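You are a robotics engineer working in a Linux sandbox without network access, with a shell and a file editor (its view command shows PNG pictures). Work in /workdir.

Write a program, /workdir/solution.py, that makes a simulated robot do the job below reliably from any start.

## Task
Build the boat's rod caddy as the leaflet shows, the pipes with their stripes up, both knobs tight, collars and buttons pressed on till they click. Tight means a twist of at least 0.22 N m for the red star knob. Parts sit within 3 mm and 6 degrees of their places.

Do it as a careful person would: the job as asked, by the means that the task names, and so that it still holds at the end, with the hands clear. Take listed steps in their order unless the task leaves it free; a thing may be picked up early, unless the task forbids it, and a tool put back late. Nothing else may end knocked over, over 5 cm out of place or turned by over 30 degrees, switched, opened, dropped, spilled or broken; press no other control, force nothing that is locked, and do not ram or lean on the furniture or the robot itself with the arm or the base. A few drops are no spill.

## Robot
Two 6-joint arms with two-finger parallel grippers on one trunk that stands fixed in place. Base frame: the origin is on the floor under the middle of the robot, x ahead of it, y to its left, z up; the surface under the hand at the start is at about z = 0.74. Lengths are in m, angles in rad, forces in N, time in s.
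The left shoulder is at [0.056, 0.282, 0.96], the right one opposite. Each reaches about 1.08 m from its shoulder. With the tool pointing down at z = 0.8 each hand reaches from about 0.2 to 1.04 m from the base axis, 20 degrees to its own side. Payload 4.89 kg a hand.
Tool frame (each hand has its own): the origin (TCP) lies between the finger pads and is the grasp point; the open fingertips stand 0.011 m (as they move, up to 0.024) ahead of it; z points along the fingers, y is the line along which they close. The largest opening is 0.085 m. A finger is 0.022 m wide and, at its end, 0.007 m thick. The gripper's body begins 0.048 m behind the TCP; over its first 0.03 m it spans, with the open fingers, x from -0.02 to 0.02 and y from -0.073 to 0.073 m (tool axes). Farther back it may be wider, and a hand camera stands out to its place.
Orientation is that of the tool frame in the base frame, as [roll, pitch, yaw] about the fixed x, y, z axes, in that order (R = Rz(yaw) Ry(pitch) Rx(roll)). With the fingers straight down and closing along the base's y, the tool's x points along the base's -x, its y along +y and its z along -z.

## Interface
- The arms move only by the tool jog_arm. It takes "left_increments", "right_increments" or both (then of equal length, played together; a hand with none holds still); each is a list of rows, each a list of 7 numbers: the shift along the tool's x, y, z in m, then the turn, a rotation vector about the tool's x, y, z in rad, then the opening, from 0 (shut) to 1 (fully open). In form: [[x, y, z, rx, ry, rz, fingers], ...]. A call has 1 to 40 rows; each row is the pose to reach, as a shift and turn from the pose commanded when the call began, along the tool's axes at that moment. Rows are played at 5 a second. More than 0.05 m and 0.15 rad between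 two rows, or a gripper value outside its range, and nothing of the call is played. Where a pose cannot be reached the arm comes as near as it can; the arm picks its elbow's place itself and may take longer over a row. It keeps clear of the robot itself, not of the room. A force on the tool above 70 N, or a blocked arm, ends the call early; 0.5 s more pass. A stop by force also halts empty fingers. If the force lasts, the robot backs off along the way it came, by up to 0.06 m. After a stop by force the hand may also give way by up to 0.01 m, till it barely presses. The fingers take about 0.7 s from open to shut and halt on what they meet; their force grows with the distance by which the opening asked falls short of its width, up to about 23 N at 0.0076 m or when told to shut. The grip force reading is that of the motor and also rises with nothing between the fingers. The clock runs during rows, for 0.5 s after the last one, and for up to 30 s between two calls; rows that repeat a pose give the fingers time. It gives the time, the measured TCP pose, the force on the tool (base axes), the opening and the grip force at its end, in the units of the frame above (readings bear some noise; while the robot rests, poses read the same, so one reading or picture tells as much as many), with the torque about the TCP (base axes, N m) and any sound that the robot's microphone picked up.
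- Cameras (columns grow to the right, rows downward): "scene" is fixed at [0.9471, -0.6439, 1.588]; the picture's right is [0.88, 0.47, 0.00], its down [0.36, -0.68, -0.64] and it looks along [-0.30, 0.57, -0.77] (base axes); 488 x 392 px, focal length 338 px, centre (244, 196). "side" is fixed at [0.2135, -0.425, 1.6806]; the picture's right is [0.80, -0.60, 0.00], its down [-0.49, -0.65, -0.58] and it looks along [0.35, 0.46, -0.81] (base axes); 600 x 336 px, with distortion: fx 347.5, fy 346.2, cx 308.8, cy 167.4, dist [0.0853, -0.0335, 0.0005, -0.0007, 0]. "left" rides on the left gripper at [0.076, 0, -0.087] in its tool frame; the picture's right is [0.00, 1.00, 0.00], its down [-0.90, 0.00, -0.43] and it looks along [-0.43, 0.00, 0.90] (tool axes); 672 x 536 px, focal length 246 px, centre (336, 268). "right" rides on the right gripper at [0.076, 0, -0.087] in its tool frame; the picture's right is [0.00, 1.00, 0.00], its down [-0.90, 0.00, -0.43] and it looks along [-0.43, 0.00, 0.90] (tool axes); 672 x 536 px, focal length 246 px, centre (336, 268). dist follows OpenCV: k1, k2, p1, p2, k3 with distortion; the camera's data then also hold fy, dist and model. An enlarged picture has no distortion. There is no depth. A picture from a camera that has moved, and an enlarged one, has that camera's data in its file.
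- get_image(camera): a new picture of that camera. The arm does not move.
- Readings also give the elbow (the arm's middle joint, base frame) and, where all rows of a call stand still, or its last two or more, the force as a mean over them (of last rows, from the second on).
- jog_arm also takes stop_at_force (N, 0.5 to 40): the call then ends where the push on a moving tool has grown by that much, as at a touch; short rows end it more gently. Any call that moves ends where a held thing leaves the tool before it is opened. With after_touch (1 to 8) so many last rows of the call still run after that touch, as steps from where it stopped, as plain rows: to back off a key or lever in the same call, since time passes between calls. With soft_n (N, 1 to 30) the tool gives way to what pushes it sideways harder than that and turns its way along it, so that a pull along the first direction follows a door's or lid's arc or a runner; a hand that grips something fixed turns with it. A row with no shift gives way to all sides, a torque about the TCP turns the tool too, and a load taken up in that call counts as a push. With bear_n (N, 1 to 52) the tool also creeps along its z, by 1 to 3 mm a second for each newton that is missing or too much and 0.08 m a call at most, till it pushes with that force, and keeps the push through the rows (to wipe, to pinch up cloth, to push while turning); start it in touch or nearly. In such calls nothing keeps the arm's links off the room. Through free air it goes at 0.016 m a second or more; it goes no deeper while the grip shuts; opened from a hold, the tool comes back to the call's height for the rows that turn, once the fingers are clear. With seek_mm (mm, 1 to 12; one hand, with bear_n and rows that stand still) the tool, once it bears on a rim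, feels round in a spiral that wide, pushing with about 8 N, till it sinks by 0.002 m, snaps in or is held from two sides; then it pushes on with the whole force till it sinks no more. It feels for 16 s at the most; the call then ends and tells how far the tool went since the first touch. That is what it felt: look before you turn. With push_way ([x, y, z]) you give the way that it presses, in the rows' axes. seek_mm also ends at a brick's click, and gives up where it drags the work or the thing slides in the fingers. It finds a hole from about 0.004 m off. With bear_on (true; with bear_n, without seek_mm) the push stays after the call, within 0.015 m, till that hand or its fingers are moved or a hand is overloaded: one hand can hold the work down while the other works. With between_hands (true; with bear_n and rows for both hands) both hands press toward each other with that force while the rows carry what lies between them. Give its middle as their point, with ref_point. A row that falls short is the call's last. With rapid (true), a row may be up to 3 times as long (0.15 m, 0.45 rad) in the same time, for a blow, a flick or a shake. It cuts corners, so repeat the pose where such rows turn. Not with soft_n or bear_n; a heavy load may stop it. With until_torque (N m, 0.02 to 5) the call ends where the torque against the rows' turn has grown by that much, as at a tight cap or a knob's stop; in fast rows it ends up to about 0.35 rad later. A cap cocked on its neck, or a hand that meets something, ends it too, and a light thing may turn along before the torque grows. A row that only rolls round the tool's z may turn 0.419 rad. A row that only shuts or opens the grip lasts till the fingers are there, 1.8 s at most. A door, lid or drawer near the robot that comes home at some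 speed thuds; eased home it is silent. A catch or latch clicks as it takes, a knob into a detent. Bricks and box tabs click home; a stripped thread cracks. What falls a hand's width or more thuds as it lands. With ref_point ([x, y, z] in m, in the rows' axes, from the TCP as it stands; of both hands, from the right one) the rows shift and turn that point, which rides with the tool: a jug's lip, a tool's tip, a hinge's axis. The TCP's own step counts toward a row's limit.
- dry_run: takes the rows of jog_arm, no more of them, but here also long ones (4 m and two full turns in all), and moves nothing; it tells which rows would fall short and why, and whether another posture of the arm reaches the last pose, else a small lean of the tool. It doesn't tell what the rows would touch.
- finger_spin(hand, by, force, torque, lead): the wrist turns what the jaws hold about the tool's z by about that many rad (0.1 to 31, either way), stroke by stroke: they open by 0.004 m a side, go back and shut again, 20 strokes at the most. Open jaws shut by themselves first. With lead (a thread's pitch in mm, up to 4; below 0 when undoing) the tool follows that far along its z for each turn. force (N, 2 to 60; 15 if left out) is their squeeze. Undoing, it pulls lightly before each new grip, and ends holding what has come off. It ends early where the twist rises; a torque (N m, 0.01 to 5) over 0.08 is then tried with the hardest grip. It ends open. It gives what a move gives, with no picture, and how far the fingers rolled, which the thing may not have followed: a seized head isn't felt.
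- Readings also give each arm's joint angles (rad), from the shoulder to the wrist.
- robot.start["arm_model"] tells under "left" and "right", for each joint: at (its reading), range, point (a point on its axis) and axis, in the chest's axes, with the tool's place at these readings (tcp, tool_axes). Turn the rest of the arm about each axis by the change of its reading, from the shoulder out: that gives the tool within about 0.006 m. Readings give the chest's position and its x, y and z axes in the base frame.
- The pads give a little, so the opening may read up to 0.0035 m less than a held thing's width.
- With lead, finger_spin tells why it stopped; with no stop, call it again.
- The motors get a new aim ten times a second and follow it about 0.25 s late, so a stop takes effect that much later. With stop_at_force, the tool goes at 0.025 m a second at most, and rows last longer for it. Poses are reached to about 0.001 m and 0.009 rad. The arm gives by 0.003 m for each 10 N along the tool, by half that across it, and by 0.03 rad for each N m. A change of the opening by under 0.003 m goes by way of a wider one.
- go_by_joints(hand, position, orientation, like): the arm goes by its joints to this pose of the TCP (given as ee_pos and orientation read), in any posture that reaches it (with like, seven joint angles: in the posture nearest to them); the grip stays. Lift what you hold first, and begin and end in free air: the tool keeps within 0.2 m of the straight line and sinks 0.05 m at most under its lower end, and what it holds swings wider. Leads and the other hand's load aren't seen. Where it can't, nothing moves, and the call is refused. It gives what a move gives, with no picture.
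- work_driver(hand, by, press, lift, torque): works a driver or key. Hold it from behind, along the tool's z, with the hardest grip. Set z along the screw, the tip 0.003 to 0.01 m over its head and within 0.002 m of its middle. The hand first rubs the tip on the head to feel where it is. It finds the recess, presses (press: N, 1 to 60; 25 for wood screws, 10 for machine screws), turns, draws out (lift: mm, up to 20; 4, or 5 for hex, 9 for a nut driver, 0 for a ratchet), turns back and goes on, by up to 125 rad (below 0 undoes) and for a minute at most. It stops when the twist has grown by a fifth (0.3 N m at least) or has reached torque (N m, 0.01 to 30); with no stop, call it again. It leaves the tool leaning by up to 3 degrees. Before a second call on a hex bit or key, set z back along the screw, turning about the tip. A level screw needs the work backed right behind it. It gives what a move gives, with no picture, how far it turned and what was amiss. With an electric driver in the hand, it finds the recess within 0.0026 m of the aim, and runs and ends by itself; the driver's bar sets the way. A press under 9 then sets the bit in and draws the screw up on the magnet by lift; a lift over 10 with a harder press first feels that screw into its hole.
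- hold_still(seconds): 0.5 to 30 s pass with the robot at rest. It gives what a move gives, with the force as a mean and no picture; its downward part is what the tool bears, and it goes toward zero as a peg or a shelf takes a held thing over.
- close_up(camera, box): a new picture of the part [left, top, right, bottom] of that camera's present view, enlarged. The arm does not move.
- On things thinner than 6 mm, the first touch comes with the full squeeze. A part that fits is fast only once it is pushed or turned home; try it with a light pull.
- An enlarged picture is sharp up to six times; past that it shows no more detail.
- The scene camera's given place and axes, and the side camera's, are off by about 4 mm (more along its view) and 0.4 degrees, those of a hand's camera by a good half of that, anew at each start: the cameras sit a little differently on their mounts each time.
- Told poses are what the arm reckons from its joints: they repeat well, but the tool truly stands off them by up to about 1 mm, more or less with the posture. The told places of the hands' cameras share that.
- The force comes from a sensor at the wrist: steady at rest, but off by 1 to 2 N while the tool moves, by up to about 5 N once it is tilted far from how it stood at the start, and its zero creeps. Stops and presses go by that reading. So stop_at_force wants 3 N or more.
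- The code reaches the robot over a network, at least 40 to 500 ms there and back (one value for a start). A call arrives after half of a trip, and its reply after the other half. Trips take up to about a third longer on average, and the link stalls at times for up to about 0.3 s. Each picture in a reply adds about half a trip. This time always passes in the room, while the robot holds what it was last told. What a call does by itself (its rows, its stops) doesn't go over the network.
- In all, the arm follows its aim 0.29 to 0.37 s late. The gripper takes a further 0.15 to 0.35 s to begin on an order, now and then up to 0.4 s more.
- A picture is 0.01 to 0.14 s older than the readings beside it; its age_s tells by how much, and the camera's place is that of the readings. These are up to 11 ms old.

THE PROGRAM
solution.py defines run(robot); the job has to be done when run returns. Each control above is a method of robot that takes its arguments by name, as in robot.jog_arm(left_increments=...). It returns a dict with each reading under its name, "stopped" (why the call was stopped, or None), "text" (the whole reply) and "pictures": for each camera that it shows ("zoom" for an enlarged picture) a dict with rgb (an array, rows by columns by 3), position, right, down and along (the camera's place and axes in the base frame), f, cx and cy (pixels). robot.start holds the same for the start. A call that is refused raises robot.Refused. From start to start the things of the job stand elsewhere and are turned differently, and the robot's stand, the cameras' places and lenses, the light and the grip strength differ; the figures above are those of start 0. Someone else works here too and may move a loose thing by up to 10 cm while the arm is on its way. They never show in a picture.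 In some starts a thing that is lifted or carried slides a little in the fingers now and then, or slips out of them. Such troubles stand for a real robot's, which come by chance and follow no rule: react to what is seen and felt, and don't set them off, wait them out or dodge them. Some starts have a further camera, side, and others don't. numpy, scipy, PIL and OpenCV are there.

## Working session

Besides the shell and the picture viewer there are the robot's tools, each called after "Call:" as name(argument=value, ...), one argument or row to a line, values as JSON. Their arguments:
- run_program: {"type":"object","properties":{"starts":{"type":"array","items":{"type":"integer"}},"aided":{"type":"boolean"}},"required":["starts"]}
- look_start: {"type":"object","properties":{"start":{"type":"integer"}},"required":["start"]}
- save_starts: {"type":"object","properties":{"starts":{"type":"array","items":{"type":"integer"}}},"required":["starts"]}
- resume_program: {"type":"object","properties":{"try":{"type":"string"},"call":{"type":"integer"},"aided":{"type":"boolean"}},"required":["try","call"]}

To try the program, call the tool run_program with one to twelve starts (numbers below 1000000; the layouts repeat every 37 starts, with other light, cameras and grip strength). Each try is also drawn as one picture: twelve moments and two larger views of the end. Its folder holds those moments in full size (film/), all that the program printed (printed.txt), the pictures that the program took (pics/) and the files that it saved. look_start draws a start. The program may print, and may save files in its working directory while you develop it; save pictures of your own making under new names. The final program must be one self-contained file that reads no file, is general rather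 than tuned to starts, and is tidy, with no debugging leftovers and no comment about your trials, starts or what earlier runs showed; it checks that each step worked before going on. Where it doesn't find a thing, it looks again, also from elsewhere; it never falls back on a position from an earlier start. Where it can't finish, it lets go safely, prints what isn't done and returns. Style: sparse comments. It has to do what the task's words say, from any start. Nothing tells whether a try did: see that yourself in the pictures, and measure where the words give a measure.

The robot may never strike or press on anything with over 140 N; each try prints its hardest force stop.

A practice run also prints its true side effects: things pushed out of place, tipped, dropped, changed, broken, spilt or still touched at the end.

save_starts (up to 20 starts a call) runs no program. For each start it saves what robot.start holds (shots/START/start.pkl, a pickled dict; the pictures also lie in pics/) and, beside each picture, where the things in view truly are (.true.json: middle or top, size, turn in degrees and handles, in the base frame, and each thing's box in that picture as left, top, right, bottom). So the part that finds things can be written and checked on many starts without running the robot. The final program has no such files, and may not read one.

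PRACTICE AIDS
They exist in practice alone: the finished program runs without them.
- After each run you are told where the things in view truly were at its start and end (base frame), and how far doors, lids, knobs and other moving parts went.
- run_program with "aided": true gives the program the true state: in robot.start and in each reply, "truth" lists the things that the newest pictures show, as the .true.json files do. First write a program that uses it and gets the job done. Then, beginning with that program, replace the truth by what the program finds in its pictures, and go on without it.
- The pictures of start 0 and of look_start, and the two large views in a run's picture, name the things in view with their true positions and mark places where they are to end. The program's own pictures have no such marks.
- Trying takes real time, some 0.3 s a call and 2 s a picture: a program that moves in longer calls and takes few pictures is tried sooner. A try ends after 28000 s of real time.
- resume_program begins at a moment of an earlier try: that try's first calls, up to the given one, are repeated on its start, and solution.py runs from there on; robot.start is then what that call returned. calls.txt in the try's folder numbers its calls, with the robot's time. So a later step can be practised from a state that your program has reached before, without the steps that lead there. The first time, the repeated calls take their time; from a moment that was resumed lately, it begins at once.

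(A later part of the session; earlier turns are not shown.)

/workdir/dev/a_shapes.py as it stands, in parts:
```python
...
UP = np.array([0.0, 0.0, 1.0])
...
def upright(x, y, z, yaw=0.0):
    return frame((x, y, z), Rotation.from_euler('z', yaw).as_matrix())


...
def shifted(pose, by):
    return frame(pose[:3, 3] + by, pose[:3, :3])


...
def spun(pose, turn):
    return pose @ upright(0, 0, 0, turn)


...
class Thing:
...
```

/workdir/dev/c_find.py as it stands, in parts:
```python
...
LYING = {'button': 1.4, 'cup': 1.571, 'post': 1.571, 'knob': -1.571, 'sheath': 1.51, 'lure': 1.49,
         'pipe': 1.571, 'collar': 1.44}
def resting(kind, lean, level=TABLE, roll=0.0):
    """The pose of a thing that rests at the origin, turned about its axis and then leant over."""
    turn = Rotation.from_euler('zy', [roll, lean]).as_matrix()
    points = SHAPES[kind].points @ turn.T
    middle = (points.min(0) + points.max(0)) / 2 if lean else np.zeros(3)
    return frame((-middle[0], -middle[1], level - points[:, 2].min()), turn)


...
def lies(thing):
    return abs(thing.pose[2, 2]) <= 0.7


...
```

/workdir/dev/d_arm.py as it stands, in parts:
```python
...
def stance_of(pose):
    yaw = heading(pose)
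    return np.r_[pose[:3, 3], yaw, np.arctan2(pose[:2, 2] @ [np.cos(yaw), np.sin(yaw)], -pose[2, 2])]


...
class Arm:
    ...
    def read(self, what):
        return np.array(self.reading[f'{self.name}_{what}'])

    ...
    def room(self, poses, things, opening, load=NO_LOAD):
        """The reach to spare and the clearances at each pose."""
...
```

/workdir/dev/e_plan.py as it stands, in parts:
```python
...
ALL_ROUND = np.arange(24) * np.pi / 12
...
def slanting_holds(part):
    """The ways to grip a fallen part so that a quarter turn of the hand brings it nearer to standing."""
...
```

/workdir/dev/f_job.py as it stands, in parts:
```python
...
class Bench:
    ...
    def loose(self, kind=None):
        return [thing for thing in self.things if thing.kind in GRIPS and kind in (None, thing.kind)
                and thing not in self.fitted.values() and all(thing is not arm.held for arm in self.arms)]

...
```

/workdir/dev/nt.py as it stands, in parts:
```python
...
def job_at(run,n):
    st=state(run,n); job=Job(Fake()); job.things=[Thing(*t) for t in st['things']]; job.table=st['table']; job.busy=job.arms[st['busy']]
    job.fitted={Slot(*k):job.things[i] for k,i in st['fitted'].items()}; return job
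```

View /workdir/m.png

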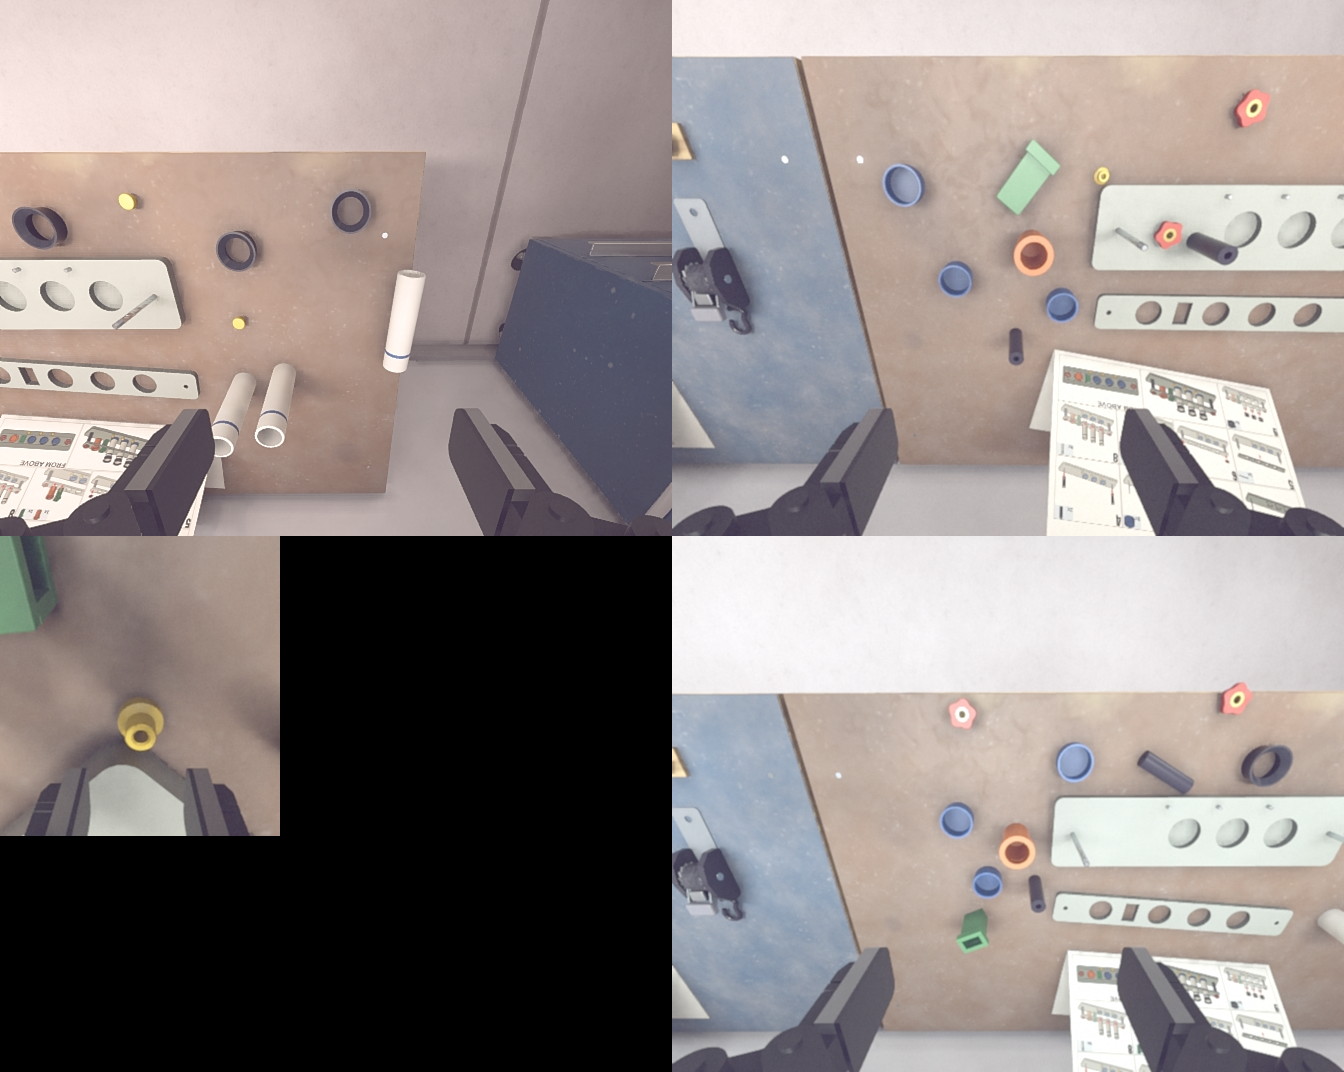

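```bash
cd /workdir; python3 - <<'E'
exec(open('/workdir/dev/nt.py').read())
def why(job,part,hs,lean):
    for arm in job.arms[1:]:
        out=[]
        for h in hs:
            if h.turn: continue
            t=spun(part.pose,h.turn)@h.tool; t2=shifted(t,UP*.004)
            sp,g=arm.room(t2[None],job.things,h.gape); k=g[0].argmin()
            goals=np.array([upright(.7,-.3,0,y)@resting(part.kind,lean) for y in ALL_ROUND])@h.tool; goals[:,2,3]+=.004
            sp2,g2=arm.room(goals,[],h.gape-.004)
            if -goals[0,2,2]>0.5: out.append(f"{np.degrees(stance_of(t)[4]):.0f}>{np.degrees(stance_of(goals[0])[4]):.0f} sp{sp[0]:.2f} {(job.things[k].kind if k<len(job.things) else 'table')}{g[0,k]*1e3:.1f} place{g2.max()*1e3:.1f}")
        print(part.kind,arm.name,' | '.join(out))
job=job_at('018_start0',240); cup=[t for t in job.loose('cup') if lies(t)][0]
why(job,cup,list(slanting_holds(cup)),0); why(job,cup,list(slanting_holds(cup)),np.pi)
for k in ('knob','sheath','collar','button'):
    p=Thing(k,upright(.7,-.3,0,0)@resting(k,np.pi)); job.things=[p]; why(job,p,list(slanting_holds(p)),LYING[k])
    p=Thing(k,upright(.7,-.3,0,0)@resting(k,LYING[k])); job.things=[p]; why(job,p,list(slanting_holds(p)),0)
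E
```

```text
cup right -32>58 sp0.01 cup6.5 place-18.0 | -40>50 sp-0.03 base-1000.0 place1.8 | -48>42 sp-0.06 base-1000.0 place8.2 | -56>34 sp-0.09 base-1000.0 place9.4 | 32>-58 sp-1.00 base-1000.0 place6.1 | 40>-50 sp-1.00 base-1000.0 place7.0 | 48>-42 sp-1.00 base-1000.0 place8.2
cup right 32>-58 sp0.28 cup6.6 place6.1 | 40>-50 sp0.30 cup6.6 place7.0 | 48>-42 sp0.31 sheath-13.3 place8.2 | -32>58 sp-1.00 base-1000.0 place-18.0 | -40>50 sp-1.00 base-1000.0 place1.9 | -48>42 sp-1.00 base-1000.0 place8.2 | -56>34 sp-1.00 base-1000.0 place9.4
knob right 32>-58 sp0.40 table6.0 place13.1 | 40>-50 sp0.42 table4.7 place14.2 | 48>-42 sp0.43 table3.5 place15.4 | -32>58 sp-1.00 knob-1000.0 place-9.5 | -40>50 sp-1.00 knob-1000.0 place10.8 | -48>42 sp-1.00 knob-1000.0 place15.4 | -56>34 sp-1.00 knob-1000.0 place16.7
knob right -32>58 sp-1.00 knob-1000.0 place-18.8 | -40>50 sp-1.00 knob-1000.0 place2.3 | -48>42 sp-1.00 knob-1000.0 place6.9 | -56>34 sp-1.00 knob-1000.0 place8.2 | 32>-58 sp0.40 knob6.6 place3.9 | 40>-50 sp0.42 knob6.6 place5.7 | 48>-42 sp0.43 knob6.5 place6.9
sheath right -40>53 sp0.08 sheath5.3 place-1.6 | -48>45 sp0.05 sheath5.3 place9.8 | -56>37 sp0.02 sheath5.3 place10.0 | 40>-53 sp-1.00 sheath-1000.0 place9.9 | 48>-45 sp-1.00 sheath-1000.0 place9.8
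sheath right -32>55 sp0.14 sheath1.5 place1.4 | -40>47 sp0.10 sheath1.5 place15.3 | -48>39 sp0.07 sheath1.5 place15.4 | -56>31 sp0.04 sheath-2.3 place15.7 | 32>-55 sp-1.00 sheath-1000.0 place15.4 | 40>-47 sp-1.00 sheath-1000.0 place15.3 | 48>-39 sp-1.00 sheath-1000.0 place15.4
collar right -40>57 sp0.09 table10.0 place-3.6 | -48>49 sp0.05 table9.5 place16.6 | -56>41 sp0.02 table9.0 place23.2 | 40>-57 sp-1.00 collar-1000.0 place20.2 | 48>-49 sp-1.00 collar-1000.0 place21.6
collar right -32>51 sp0.12 collar7.1 place0.2 | -40>43 sp0.08 collar5.1 place8.9 | -48>35 sp0.05 collar4.8 place10.3 | -56>27 sp0.02 collar3.8 place11.9 | 32>-51 sp-1.00 collar-1000.0 place7.6 | 40>-43 sp-1.00 collar-1000.0 place8.9 | 48>-35 sp-1.00 collar-1000.0 place10.3
button right -40>60 sp0.08 table4.5 place-21.1 | -48>52 sp0.04 table3.4 place-0.6 | -56>44 sp0.01 table2.2 place7.2 | 40>-60 sp-1.00 button-1000.0 place5.0 | 48>-52 sp-1.00 button-1000.0 place6.0
button right -32>48 sp0.12 button6.4 place6.4 | -40>40 sp0.08 button6.4 place8.4 | -48>32 sp0.04 button6.4 place10.4 | -56>24 sp0.01 table5.7 place11.6 | 32>-48 sp-1.00 button-1000.0 place6.4 | 40>-40 sp-1.00 button-1000.0 place8.4 | 48>-32 sp-1.00 button-1000.0 place10.4
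```

```bash
cd /workdir; ls; ls dev; wc -l dev/*.py
```

```text
dev
dev_016
m.png
pics
runs
shots
solution.py
start0
a_shapes.py
b_view.py
build.py
c_find.py
d_arm.py
dv.py
e1.py
e2.py
e3.py
e4.py
e5.py
e6.py
e7.py
e8.py
e9.py
e_plan.py
f_job.py
fitdim.py
geo0.py
geo1.pkl
geo1.py
lg.sh
mont.py
nt.py
scenario.py
stat.py
sub.py
t.py
t2.py
vlib.py
xlib.py
z_dbg.py
   207 dev/a_shapes.py
   189 dev/b_view.py
    11 dev/build.py
   235 dev/c_find.py
   236 dev/d_arm.py
    43 dev/dv.py
    15 dev/e1.py
    20 dev/e2.py
    36 dev/e3.py
    20 dev/e4.py
    12 dev/e5.py
    16 dev/e6.py
    29 dev/e7.py
    21 dev/e8.py
    19 dev/e9.py
   117 dev/e_plan.py
   584 dev/f_job.py
    53 dev/fitdim.py
     9 dev/geo0.py
    42 dev/geo1.py
    15 dev/mont.py
    36 dev/nt.py
    56 dev/scenario.py
    16 dev/stat.py
     2 dev/sub.py
    13 dev/t.py
    11 dev/t2.py
    42 dev/vlib.py
    55 dev/xlib.py
    46 dev/z_dbg.py
  2206 total
```

```bash
cd /workdir; cat dev/a_shapes.py dev/b_view.py
```

```text
"""Builds the rod caddy: buttons, cups, posts, yoke, knobs, sheath, lure cup, pipes, collars."""
import itertools
from collections import namedtuple
from functools import lru_cache

import cv2
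import numpy as np
from scipy.optimize import least_squares
from scipy.spatial import ConvexHull
from scipy.spatial.transform import Rotation

TABLE = 0.74
MM = 0.001
WIDEST = 0.085
UP = np.array([0.0, 0.0, 1.0])
DOWN = np.diag([-1.0, 1.0, -1.0])


class Trouble(Exception):
    """A step could not be done."""


# ---------------------------------------------------------------- poses

def frame(position=(0, 0, 0), rotation=np.eye(3)):
    pose = np.eye(4)
    pose[:3, :3], pose[:3, 3] = rotation, position
    return pose


def upright(x, y, z, yaw=0.0):
    return frame((x, y, z), Rotation.from_euler('z', yaw).as_matrix())


def apply(pose, points):
    return points @ pose[:3, :3].T + pose[:3, 3]


def shifted(pose, by):
    return frame(pose[:3, 3] + by, pose[:3, :3])


def nudged(pose, step):
    """The pose moved by a shift and a rotation vector in its own axes."""
    return pose @ frame(step[:3], Rotation.from_rotvec(step[3:]).as_matrix())


def spun(pose, turn):
    return pose @ upright(0, 0, 0, turn)


def step_between(a, b):
    relative = np.linalg.inv(a) @ b
    return np.r_[relative[:3, 3], Rotation.from_matrix(relative[:3, :3]).as_rotvec()]


def heading(pose):
    return np.arctan2(-pose[0, 1], pose[1, 1])


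def wrap(angle, period=2 * np.pi):
    return (angle + period / 2) % period - period / 2


def apart(a, b):
    return np.linalg.norm(a[:2, 3] - b[:2, 3])


# ---------------------------------------------------------------- shapes (given in mm)

def ring(r, z, x=0, y=0, lobes=0):
    a = np.linspace(0, 2 * np.pi, 40, endpoint=False)
    r = r + lobes * np.cos(5 * a)
    return np.c_[x + r * np.cos(a), y + r * np.sin(a), np.full(len(a), z)] * MM


def oblong(half_x, half_y, z, y=0, corner=0):
    a = np.linspace(0, np.pi / 2, 4 if corner else 1)
    points = [(sx * (half_x - corner) + corner * np.cos(t + k * np.pi / 2),
               y + sy * (half_y - corner) + corner * np.sin(t + k * np.pi / 2), z)
              for k, (sx, sy) in enumerate(((1, 1), (-1, 1), (-1, -1), (1, -1))) for t in a]
    return np.array(points) * MM


def lathe(*profile, x=0, y=0):
    return np.vstack([ring(r, z, x, y) for r, z in profile])


def slab(half_x, half_y, low, high, corner=0):
    return np.vstack([oblong(half_x, half_y, z, corner=corner) for z in (low, high)])


def block(xs, ys, zs):
    return np.array(list(itertools.product(xs, ys, zs))) * MM


def around(points, margin, pitch):
    """Points at even steps round the outline that the points have from above, set out by the margin."""
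    corners = points[ConvexHull(points[:, :2]).vertices, :2]
    sides = np.roll(corners, -1, 0) - corners
    lengths = np.linalg.norm(sides, axis=1)
    count = max(int(lengths.sum() / pitch), 10)
    way = (np.arange(count) + 0.5) / count * lengths.sum()
    k = np.searchsorted(np.cumsum(lengths), way)
    along = sides[k] / lengths[k, None]
    return corners[k] + along * (way - (np.cumsum(lengths) - lengths)[k])[:, None] + margin * along[:, ::-1] * [1, -1]


def layers(outline, heights):
    return np.array([(x, y, z) for z in heights for x, y in outline])


class Shape:
    """Convex solids, and closed lines drawn on them. A flat thing is seen by its lines alone."""

    def __init__(self, colours, solids, lines=(), flat=False):
        self.colours, self.solids, self.lines = colours.split(), solids, lines
        self.outlined = () if flat else solids
        self.planes = [np.unique(ConvexHull(s).equations.round(6), axis=0) for s in solids]
        self.points = np.vstack(solids)
        self.height = self.points[:, 2].max()
        self.radius = np.hypot(*self.points[:, :2].T).max()
        skin = []
        for solid in solids[:1] if flat else solids:
            low, high = solid[:, 2].min(), solid[:, 2].max()
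            heights = [high] if flat else np.arange(high - MM, low + 4 * MM, -0.022)
            skin.append(layers(around(solid, -3.5 * MM, 0.02), heights))
        self.skin = np.vstack(skin)
        centres = layers(around(self.points, -4 * MM, 0.014), np.arange(6 * MM, self.height, 0.012))
        self.balls = np.c_[centres, np.full(len(centres), 6 * MM)]


SOCKETS = (125, 50, -25)
PINS = [(-43, 87.5), (-43, 12.5), (-43, -62.5)]
STUDS = (200, -200)
SHEATH_HOLE, LURE_HOLE, WEB = -80, -135, 12.5
PIPE_FOOT, BASE_TOP, PIN_TOP, YOKE_SEAT, YOKE_TOP, STUD_TOP = 14.5, 22, 32, 107, 119, 130

SHAPES = {
    'button': Shape('yellow', [lathe((6.5, 0), (6.5, 11)), lathe((10, 11), (10, 16.8), (8.8, 18))]),
    'cup': Shape('blue', [lathe((24.5, 0), (24.7, 28))], [ring(24.7, 28), ring(22.5, 28)]),
    'post': Shape('black shade pale', [lathe((12, 0), (12, 85))], [ring(12, 85), ring(4.4, 85)]),
    'knob': Shape('red', [lathe((17.5, 0), (17.5, 15))],
                  [ring(16.7, 15.4, lobes=1.7), ring(8.5, 15.7), ring(5, 15.7)], flat=True),
    'sheath': Shape('green', [slab(19, 12, 0, 66), slab(23, 15.8, 66, 80)],
                    [oblong(23, 15.8, 80), oblong(16, 9, 80)]),
    'lure': Shape('orange', [lathe((21, 0), (21, 61)), lathe((26.1, 61), (26.1, 73))],
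                  [ring(26.1, 73), ring(18, 73)]),
    'pipe': Shape('pale', [lathe((20.2, 0), (21.05, 1), (21.05, 164))],
                  [ring(21.05, 164), ring(17.5, 164.3), ring(21.05, 130), ring(21.05, 136)]),
    'collar': Shape('black shade', [lathe((24.25, 0), (24.25, 15.5)), lathe((24.25, 15.5), (27.9, 27))],
                    [ring(27.9, 27), ring(25.3, 27)]),
    'yoke': Shape('pale', [slab(29, 220, 0, 12, corner=10)],
                  [oblong(29, 220, 12, corner=10), oblong(19.5, 12.5, 12, y=SHEATH_HOLE)]
                  + [ring(21.45, 12, y=y) for y in SOCKETS + (LURE_HOLE,)]
                  + [ring(4.3, 12, y=y) for y in STUDS], flat=True),
    'base': Shape('pale', [slab(56, 230, 0, BASE_TOP, corner=12)]
                  + [lathe((4, BASE_TOP), (4, STUD_TOP), y=y) for y in STUDS],
                  [oblong(56, 230, BASE_TOP, corner=12)]
                  + [ring(24.8, BASE_TOP, y=y) for y in SOCKETS], flat=True),
    'leaflet': Shape('pale', [slab(148.5, 210, 0, 7),
                              np.vstack([oblong(148.5, 210, 0), block((-62,), (-210, 210), (-143,))])],
                     [oblong(148.5, 210, 7)], flat=True),
}


def fingertip(opening):
    """How far the fingertips stand ahead of the TCP."""
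    return np.sqrt(0.0575 ** 2 - (opening / 2 - 0.0055) ** 2) - 0.033


@lru_cache(maxsize=None)
def hand_shape(opening_mm):
    """What of a hand its camera sees."""
    inner, tip = opening_mm / 2, fingertip(opening_mm * MM) / MM
    solids = [block((-20, 20), (-38, 38), (-52, -80))]
    for s in (1, -1):
        joint = block((-18, 18), (s * (inner + 1), s * (inner + 34)), (tip - 46, tip - 58))
        solids += [block((-11, 11), (s * inner, s * (inner + 7.5)), (tip, tip - 38)),
                   block((-11, 11), (s * (inner + 4), s * (inner + 13.5)), (tip - 6, tip - 46)),
                   np.vstack([block((-14, 14), (s * (inner + 4), s * (inner + 16)), (tip - 30,)), joint]),
                   np.vstack([joint, block((-20, 20), (s * 6, s * (64 + 0.11 * opening_mm)), (-58, -92))])]
    return Shape('black', solids)


def hand_balls(opening):
    """Balls (x, y, z, radius) that fill a hand."""
    inner, tip = opening / MM / 2, fingertip(opening) / MM
    balls = [(0, 0, -68, 24), (0, 0, -125, 44), (0, 0, -165, 46), (0, 0, -205, 50),
             (-42, 0, -102, 28), (80, 0, -99, 28), (55, 0, -112, 20)]
    for s in (1, -1):
        balls += [(x, s * (inner + 3.7), tip - 3, 3.8) for x in (-8, 0, 8)]
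        balls += [(x, s * (inner + 7), tip - z, 7) for x in (-6, 6) for z in (12, 22, 32)]
        balls += [(0, s * (inner + 16), tip - 52, 21), (0, s * 22, -68, 24), (0, s * (46 + inner / 5), -70, 24)]
    return np.array(balls) * MM


class Thing:
    def __init__(self, kind, pose):
        self.kind, self.pose = kind, pose

    @property
    def shape(self):
        return SHAPES[self.kind]

    def points(self):
        return apply(self.pose, self.shape.points)


# ---------------------------------------------------------------- pictures

COLOURS = {'table': (0, -0.01, -0.01), 'shade': (-0.05, -0.05, -0.16), 'pale': (-0.14, 0.05, 0.03),
           'black': (-0.12, 0.13, -0.17), 'blue': (-0.32, 0.35, -0.08), 'green': (-0.47, -0.15, -0.06),
           'yellow': (-0.03, -0.45, 0.05), 'orange': (0.38, -0.26, -0.06), 'red': (0.4, 0.03, -0.02)}
EDGE_CONTRAST = 0.4


def numbered(colours):
    return [list(COLOURS).index(colour) for colour in colours]


def hidden(eye, points, shape, pose, margin):
    """Which points the shape, grown by the margin, hides from the eye."""
    inverse = np.linalg.inv(pose)
    eye = apply(inverse, eye)
    rays = apply(inverse, points) - eye
    covered = np.zeros(len(points), bool)
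    for planes in shape.planes:
        gap = margin - planes[:, :3] @ eye - planes[:, 3]
        rate = rays @ planes[:, :3].T
        t = gap / np.where(abs(rate) < 1e-9, 1e-9, rate)
        enter = np.where(rate < -1e-9, t, 0).max(1)
        leave = np.where(rate < -1e-9, 1, t).min(1)
        covered |= np.maximum(enter, 0) < np.minimum(leave, 1)
    return covered


class View:
    """A hand camera's picture with the pose and opening of that hand."""

    def __init__(self, picture, tool, opening, mount=np.zeros(6)):
        self.rgb = cv2.GaussianBlur(picture['rgb'].astype(np.float32), (0, 0), 0.8)
        self.size = np.array(self.rgb.shape[1::-1])
        self.root = np.sqrt(self.rgb + 4)
        axes = Rotation.from_matrix(np.array([picture[k] for k in ('right', 'down', 'along')]).T)
        self.told = frame(picture['position'], axes.as_matrix())
        self.f, self.centre = picture['f'], np.array([picture['cx'], picture['cy']]) - 0.5
        self.tool, self.hand = tool, hand_shape(round(opening / MM))
        self.remount(mount)

    def name_colours(self, table):
        """Gives each pixel the nearest of the colours, which are reckoned from the table's."""
        red, green, blue = np.log((self.rgb + 4) / (table + 4)).transpose(2, 0, 1)
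        dark = np.maximum(-green, 0)
        tint = np.dstack([red - green - 0.08 * dark, blue - green - 0.22 * dark, 0.2 * green])
        self.colours = np.argmin([((tint - c) ** 2).sum(2) for c in COLOURS.values()], 0).astype(np.uint8)

    def colours_at(self, points):
        column, row = np.clip(self.project(points).round(), 0, self.size - 1).astype(int).T
        return self.colours[row, column]

    def remount(self, mount):
        self.camera = nudged(self.told, mount)
        self.eye = self.camera[:3, 3]

    def project(self, points):
        local = (points - self.eye) @ self.camera[:3, :3]
        return local[..., :2] / np.maximum(local[..., 2:], 1e-3) * self.f + self.centre

    def inside(self, pixels, border=2):
        return np.all((pixels > border) & (pixels < self.size - 1 - border), -1)

    def sample(self, image, pixels):
        flat = pixels.reshape(-1, pixels.shape[-2], 2).astype(np.float32)
        values = cv2.remap(image, flat, None, cv2.INTER_LINEAR, borderMode=cv2.BORDER_REPLICATE)
        return values.reshape(pixels.shape[:-1] + image.shape[2:])

    def sees(self, points, others, margin=0.3 * MM):
        seen = self.inside(self.project(points), 6) & ~hidden(self.eye, points, self.hand, self.tool, MM)
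        pixels = self.project(points)
        for other in others if seen.any() else ():
            box = self.project(other.points())
            slack = 4 + 5000 * margin
            behind = seen & np.all((pixels > box.min(0) - slack) & (pixels < box.max(0) + slack), 1)
            if behind.any():
                seen[behind] = ~hidden(self.eye, points[behind], other.shape, other.pose, margin)
        return seen

    def edges(self, thing, others):
        """Points on the thing's visible edges, and the edges' normals in the picture."""
        shape, loops = thing.shape, list(thing.shape.lines)
        for solid in shape.outlined:
            pixels = self.project(apply(thing.pose, solid)).astype(np.float32)
            loops.append(solid[cv2.convexHull(pixels, returnPoints=False)[:, 0]])
        a, b = np.vstack(loops), np.vstack([np.roll(loop, -1, 0) for loop in loops])
        run = self.project(apply(thing.pose, b)) - self.project(apply(thing.pose, a))
        length = np.maximum(np.linalg.norm(run, axis=1), 1e-6)
        count = np.clip(length // 6, 1, 100).astype(int)
        edge = np.repeat(np.arange(len(a)), count)
        along = np.concatenate([(np.arange(n) + 0.5) / n for n in count])
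        points = apply(thing.pose, a[edge] + (b - a)[edge] * along[:, None])
        normals = (run[:, ::-1] * [1, -1] / length[:, None])[edge]
        seen = self.sees(points, [other for other in others if other is not thing])
        seen[seen] = ~hidden(self.eye, points[seen], shape, thing.pose, -0.15 * MM)
        return points[seen], normals[seen]

    def contrast(self, pixels, normals):
        step = self.sample(self.root, pixels + normals) - self.sample(self.root, pixels - normals)
        return np.linalg.norm(step, axis=-1)

    def nearest_edges(self, pixels, normals, reach):
        """How far along each normal the best edge lies, and whether there is one."""
        t = np.arange(-reach - 0.5, reach + 0.6, 0.5)
        strength = self.contrast(pixels[:, None] + normals[:, None] * t[:, None], normals[:, None])
        left, middle, right = strength[:, :-2], strength[:, 1:-1], strength[:, 2:]
        peaks = np.where((middle >= left) & (middle >= right), middle, 0)
        best = np.argmax(np.sqrt(peaks) * np.exp(-0.5 * (t[1:-1] / reach) ** 2), 1)
        pick = np.arange(len(pixels)), best
        bend = np.minimum(left[pick] - 2 * middle[pick] + right[pick], -1e-6)
        offset = t[1:-1][best] + 0.25 * (left[pick] - right[pick]) / bend
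        return offset, peaks[pick] > EDGE_CONTRAST


def match_edges(view, things, others, reach):
    """Edge points of the things with the picture's lines that they belong on, and how many were sought."""
    points, normals = map(np.vstack, zip(*(view.edges(thing, others) for thing in things)))
    if len(points) == 0:
        return points, normals, np.zeros(0), 0
    pixels = view.project(points)
    offset, found = view.nearest_edges(pixels, normals, reach)
    level = (pixels * normals).sum(1) + offset
    return points[found], normals[found], level[found], len(points)


def misfit(view, match, move):
    points, normals, level, _ = match
    return (view.project(apply(move, points)) * normals).sum(1) - level


def softened(errors, scale):
    return np.sign(errors) * scale * np.sqrt(np.log1p((errors / scale) ** 2))


def move_about(pivot, step):
    return nudged(pivot, step) @ np.linalg.inv(pivot)


def grid(x=None, y=None, z=None, roll=None, pitch=None, yaw=None):
    """All steps within the given (extent, pitch) of each freedom."""
    ticks = [np.arange(-round(a[0] / a[1]), round(a[0] / a[1]) + 1) * a[1] if a else [0.0]
             for a in (x, y, z, roll, pitch, yaw)]
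    return np.array(list(itertools.product(*ticks)))


def search(views, things, others, pivot, steps):
    """Moves the things by that step about the pivot which lays their edges best on the pictures'."""
    turns = Rotation.from_rotvec(steps[:, 3:]).as_matrix()
    score = np.zeros(len(steps))
    for view in views:
        points, normals = map(np.vstack, zip(*(view.edges(thing, others) for thing in things)))
        every = len(points) // 120 + 1
        local, normals = apply(np.linalg.inv(pivot), points[::every]), normals[::every]
        if len(local):
            moved = apply(pivot, local @ turns.transpose(0, 2, 1) + steps[:, None, :3])
            score += every * np.sqrt(np.minimum(view.contrast(view.project(moved), 1.5 * normals), 3)).sum(1)
    move = move_about(pivot, steps[np.argmax(score)])
    for thing in things:
        thing.pose = move @ thing.pose


def refine(views, things, others, pivot, spread, reaches=(3, 2, 1.5)):
    """Fits the things as one body to the edges, each freedom about the pivot held back by its spread.
    Returns the share of their visible edges that match."""
    starts, spread = [thing.pose for thing in things], np.asarray(spread, float)
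    free, x = np.diag(spread)[spread > 0], np.zeros(np.count_nonzero(spread))
    for reach in reaches:
        matches = [match_edges(view, things, others, reach) for view in views]
        back = np.linalg.inv(move_about(pivot, x @ free))

        def errors(x):
            move = move_about(pivot, x @ free) @ back
            return np.concatenate([misfit(view, match, move) for view, match in zip(views, matches)])

        x = least_squares(lambda x: np.r_[softened(errors(x), reach / 3), x], x, max_nfev=8).x
        for thing, start in zip(things, starts):
            thing.pose = move_about(pivot, x @ free) @ start
    return np.sum(abs(errors(x)) < 1.2) / max(20, sum(match[3] for match in matches))


def colour_share(views, thing, others, least=0.5):
    """How much of the thing's visible skin has its colour; None if too little is visible."""
    points, others = apply(thing.pose, thing.shape.skin), [other for other in others if other is not thing]
    colours = np.concatenate([view.colours_at(points[view.sees(points, others)]) for view in views])
    if len(colours) < max(least * len(points), 5):
        return None
    return np.isin(colours, numbered(thing.shape.colours)).mean()
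```

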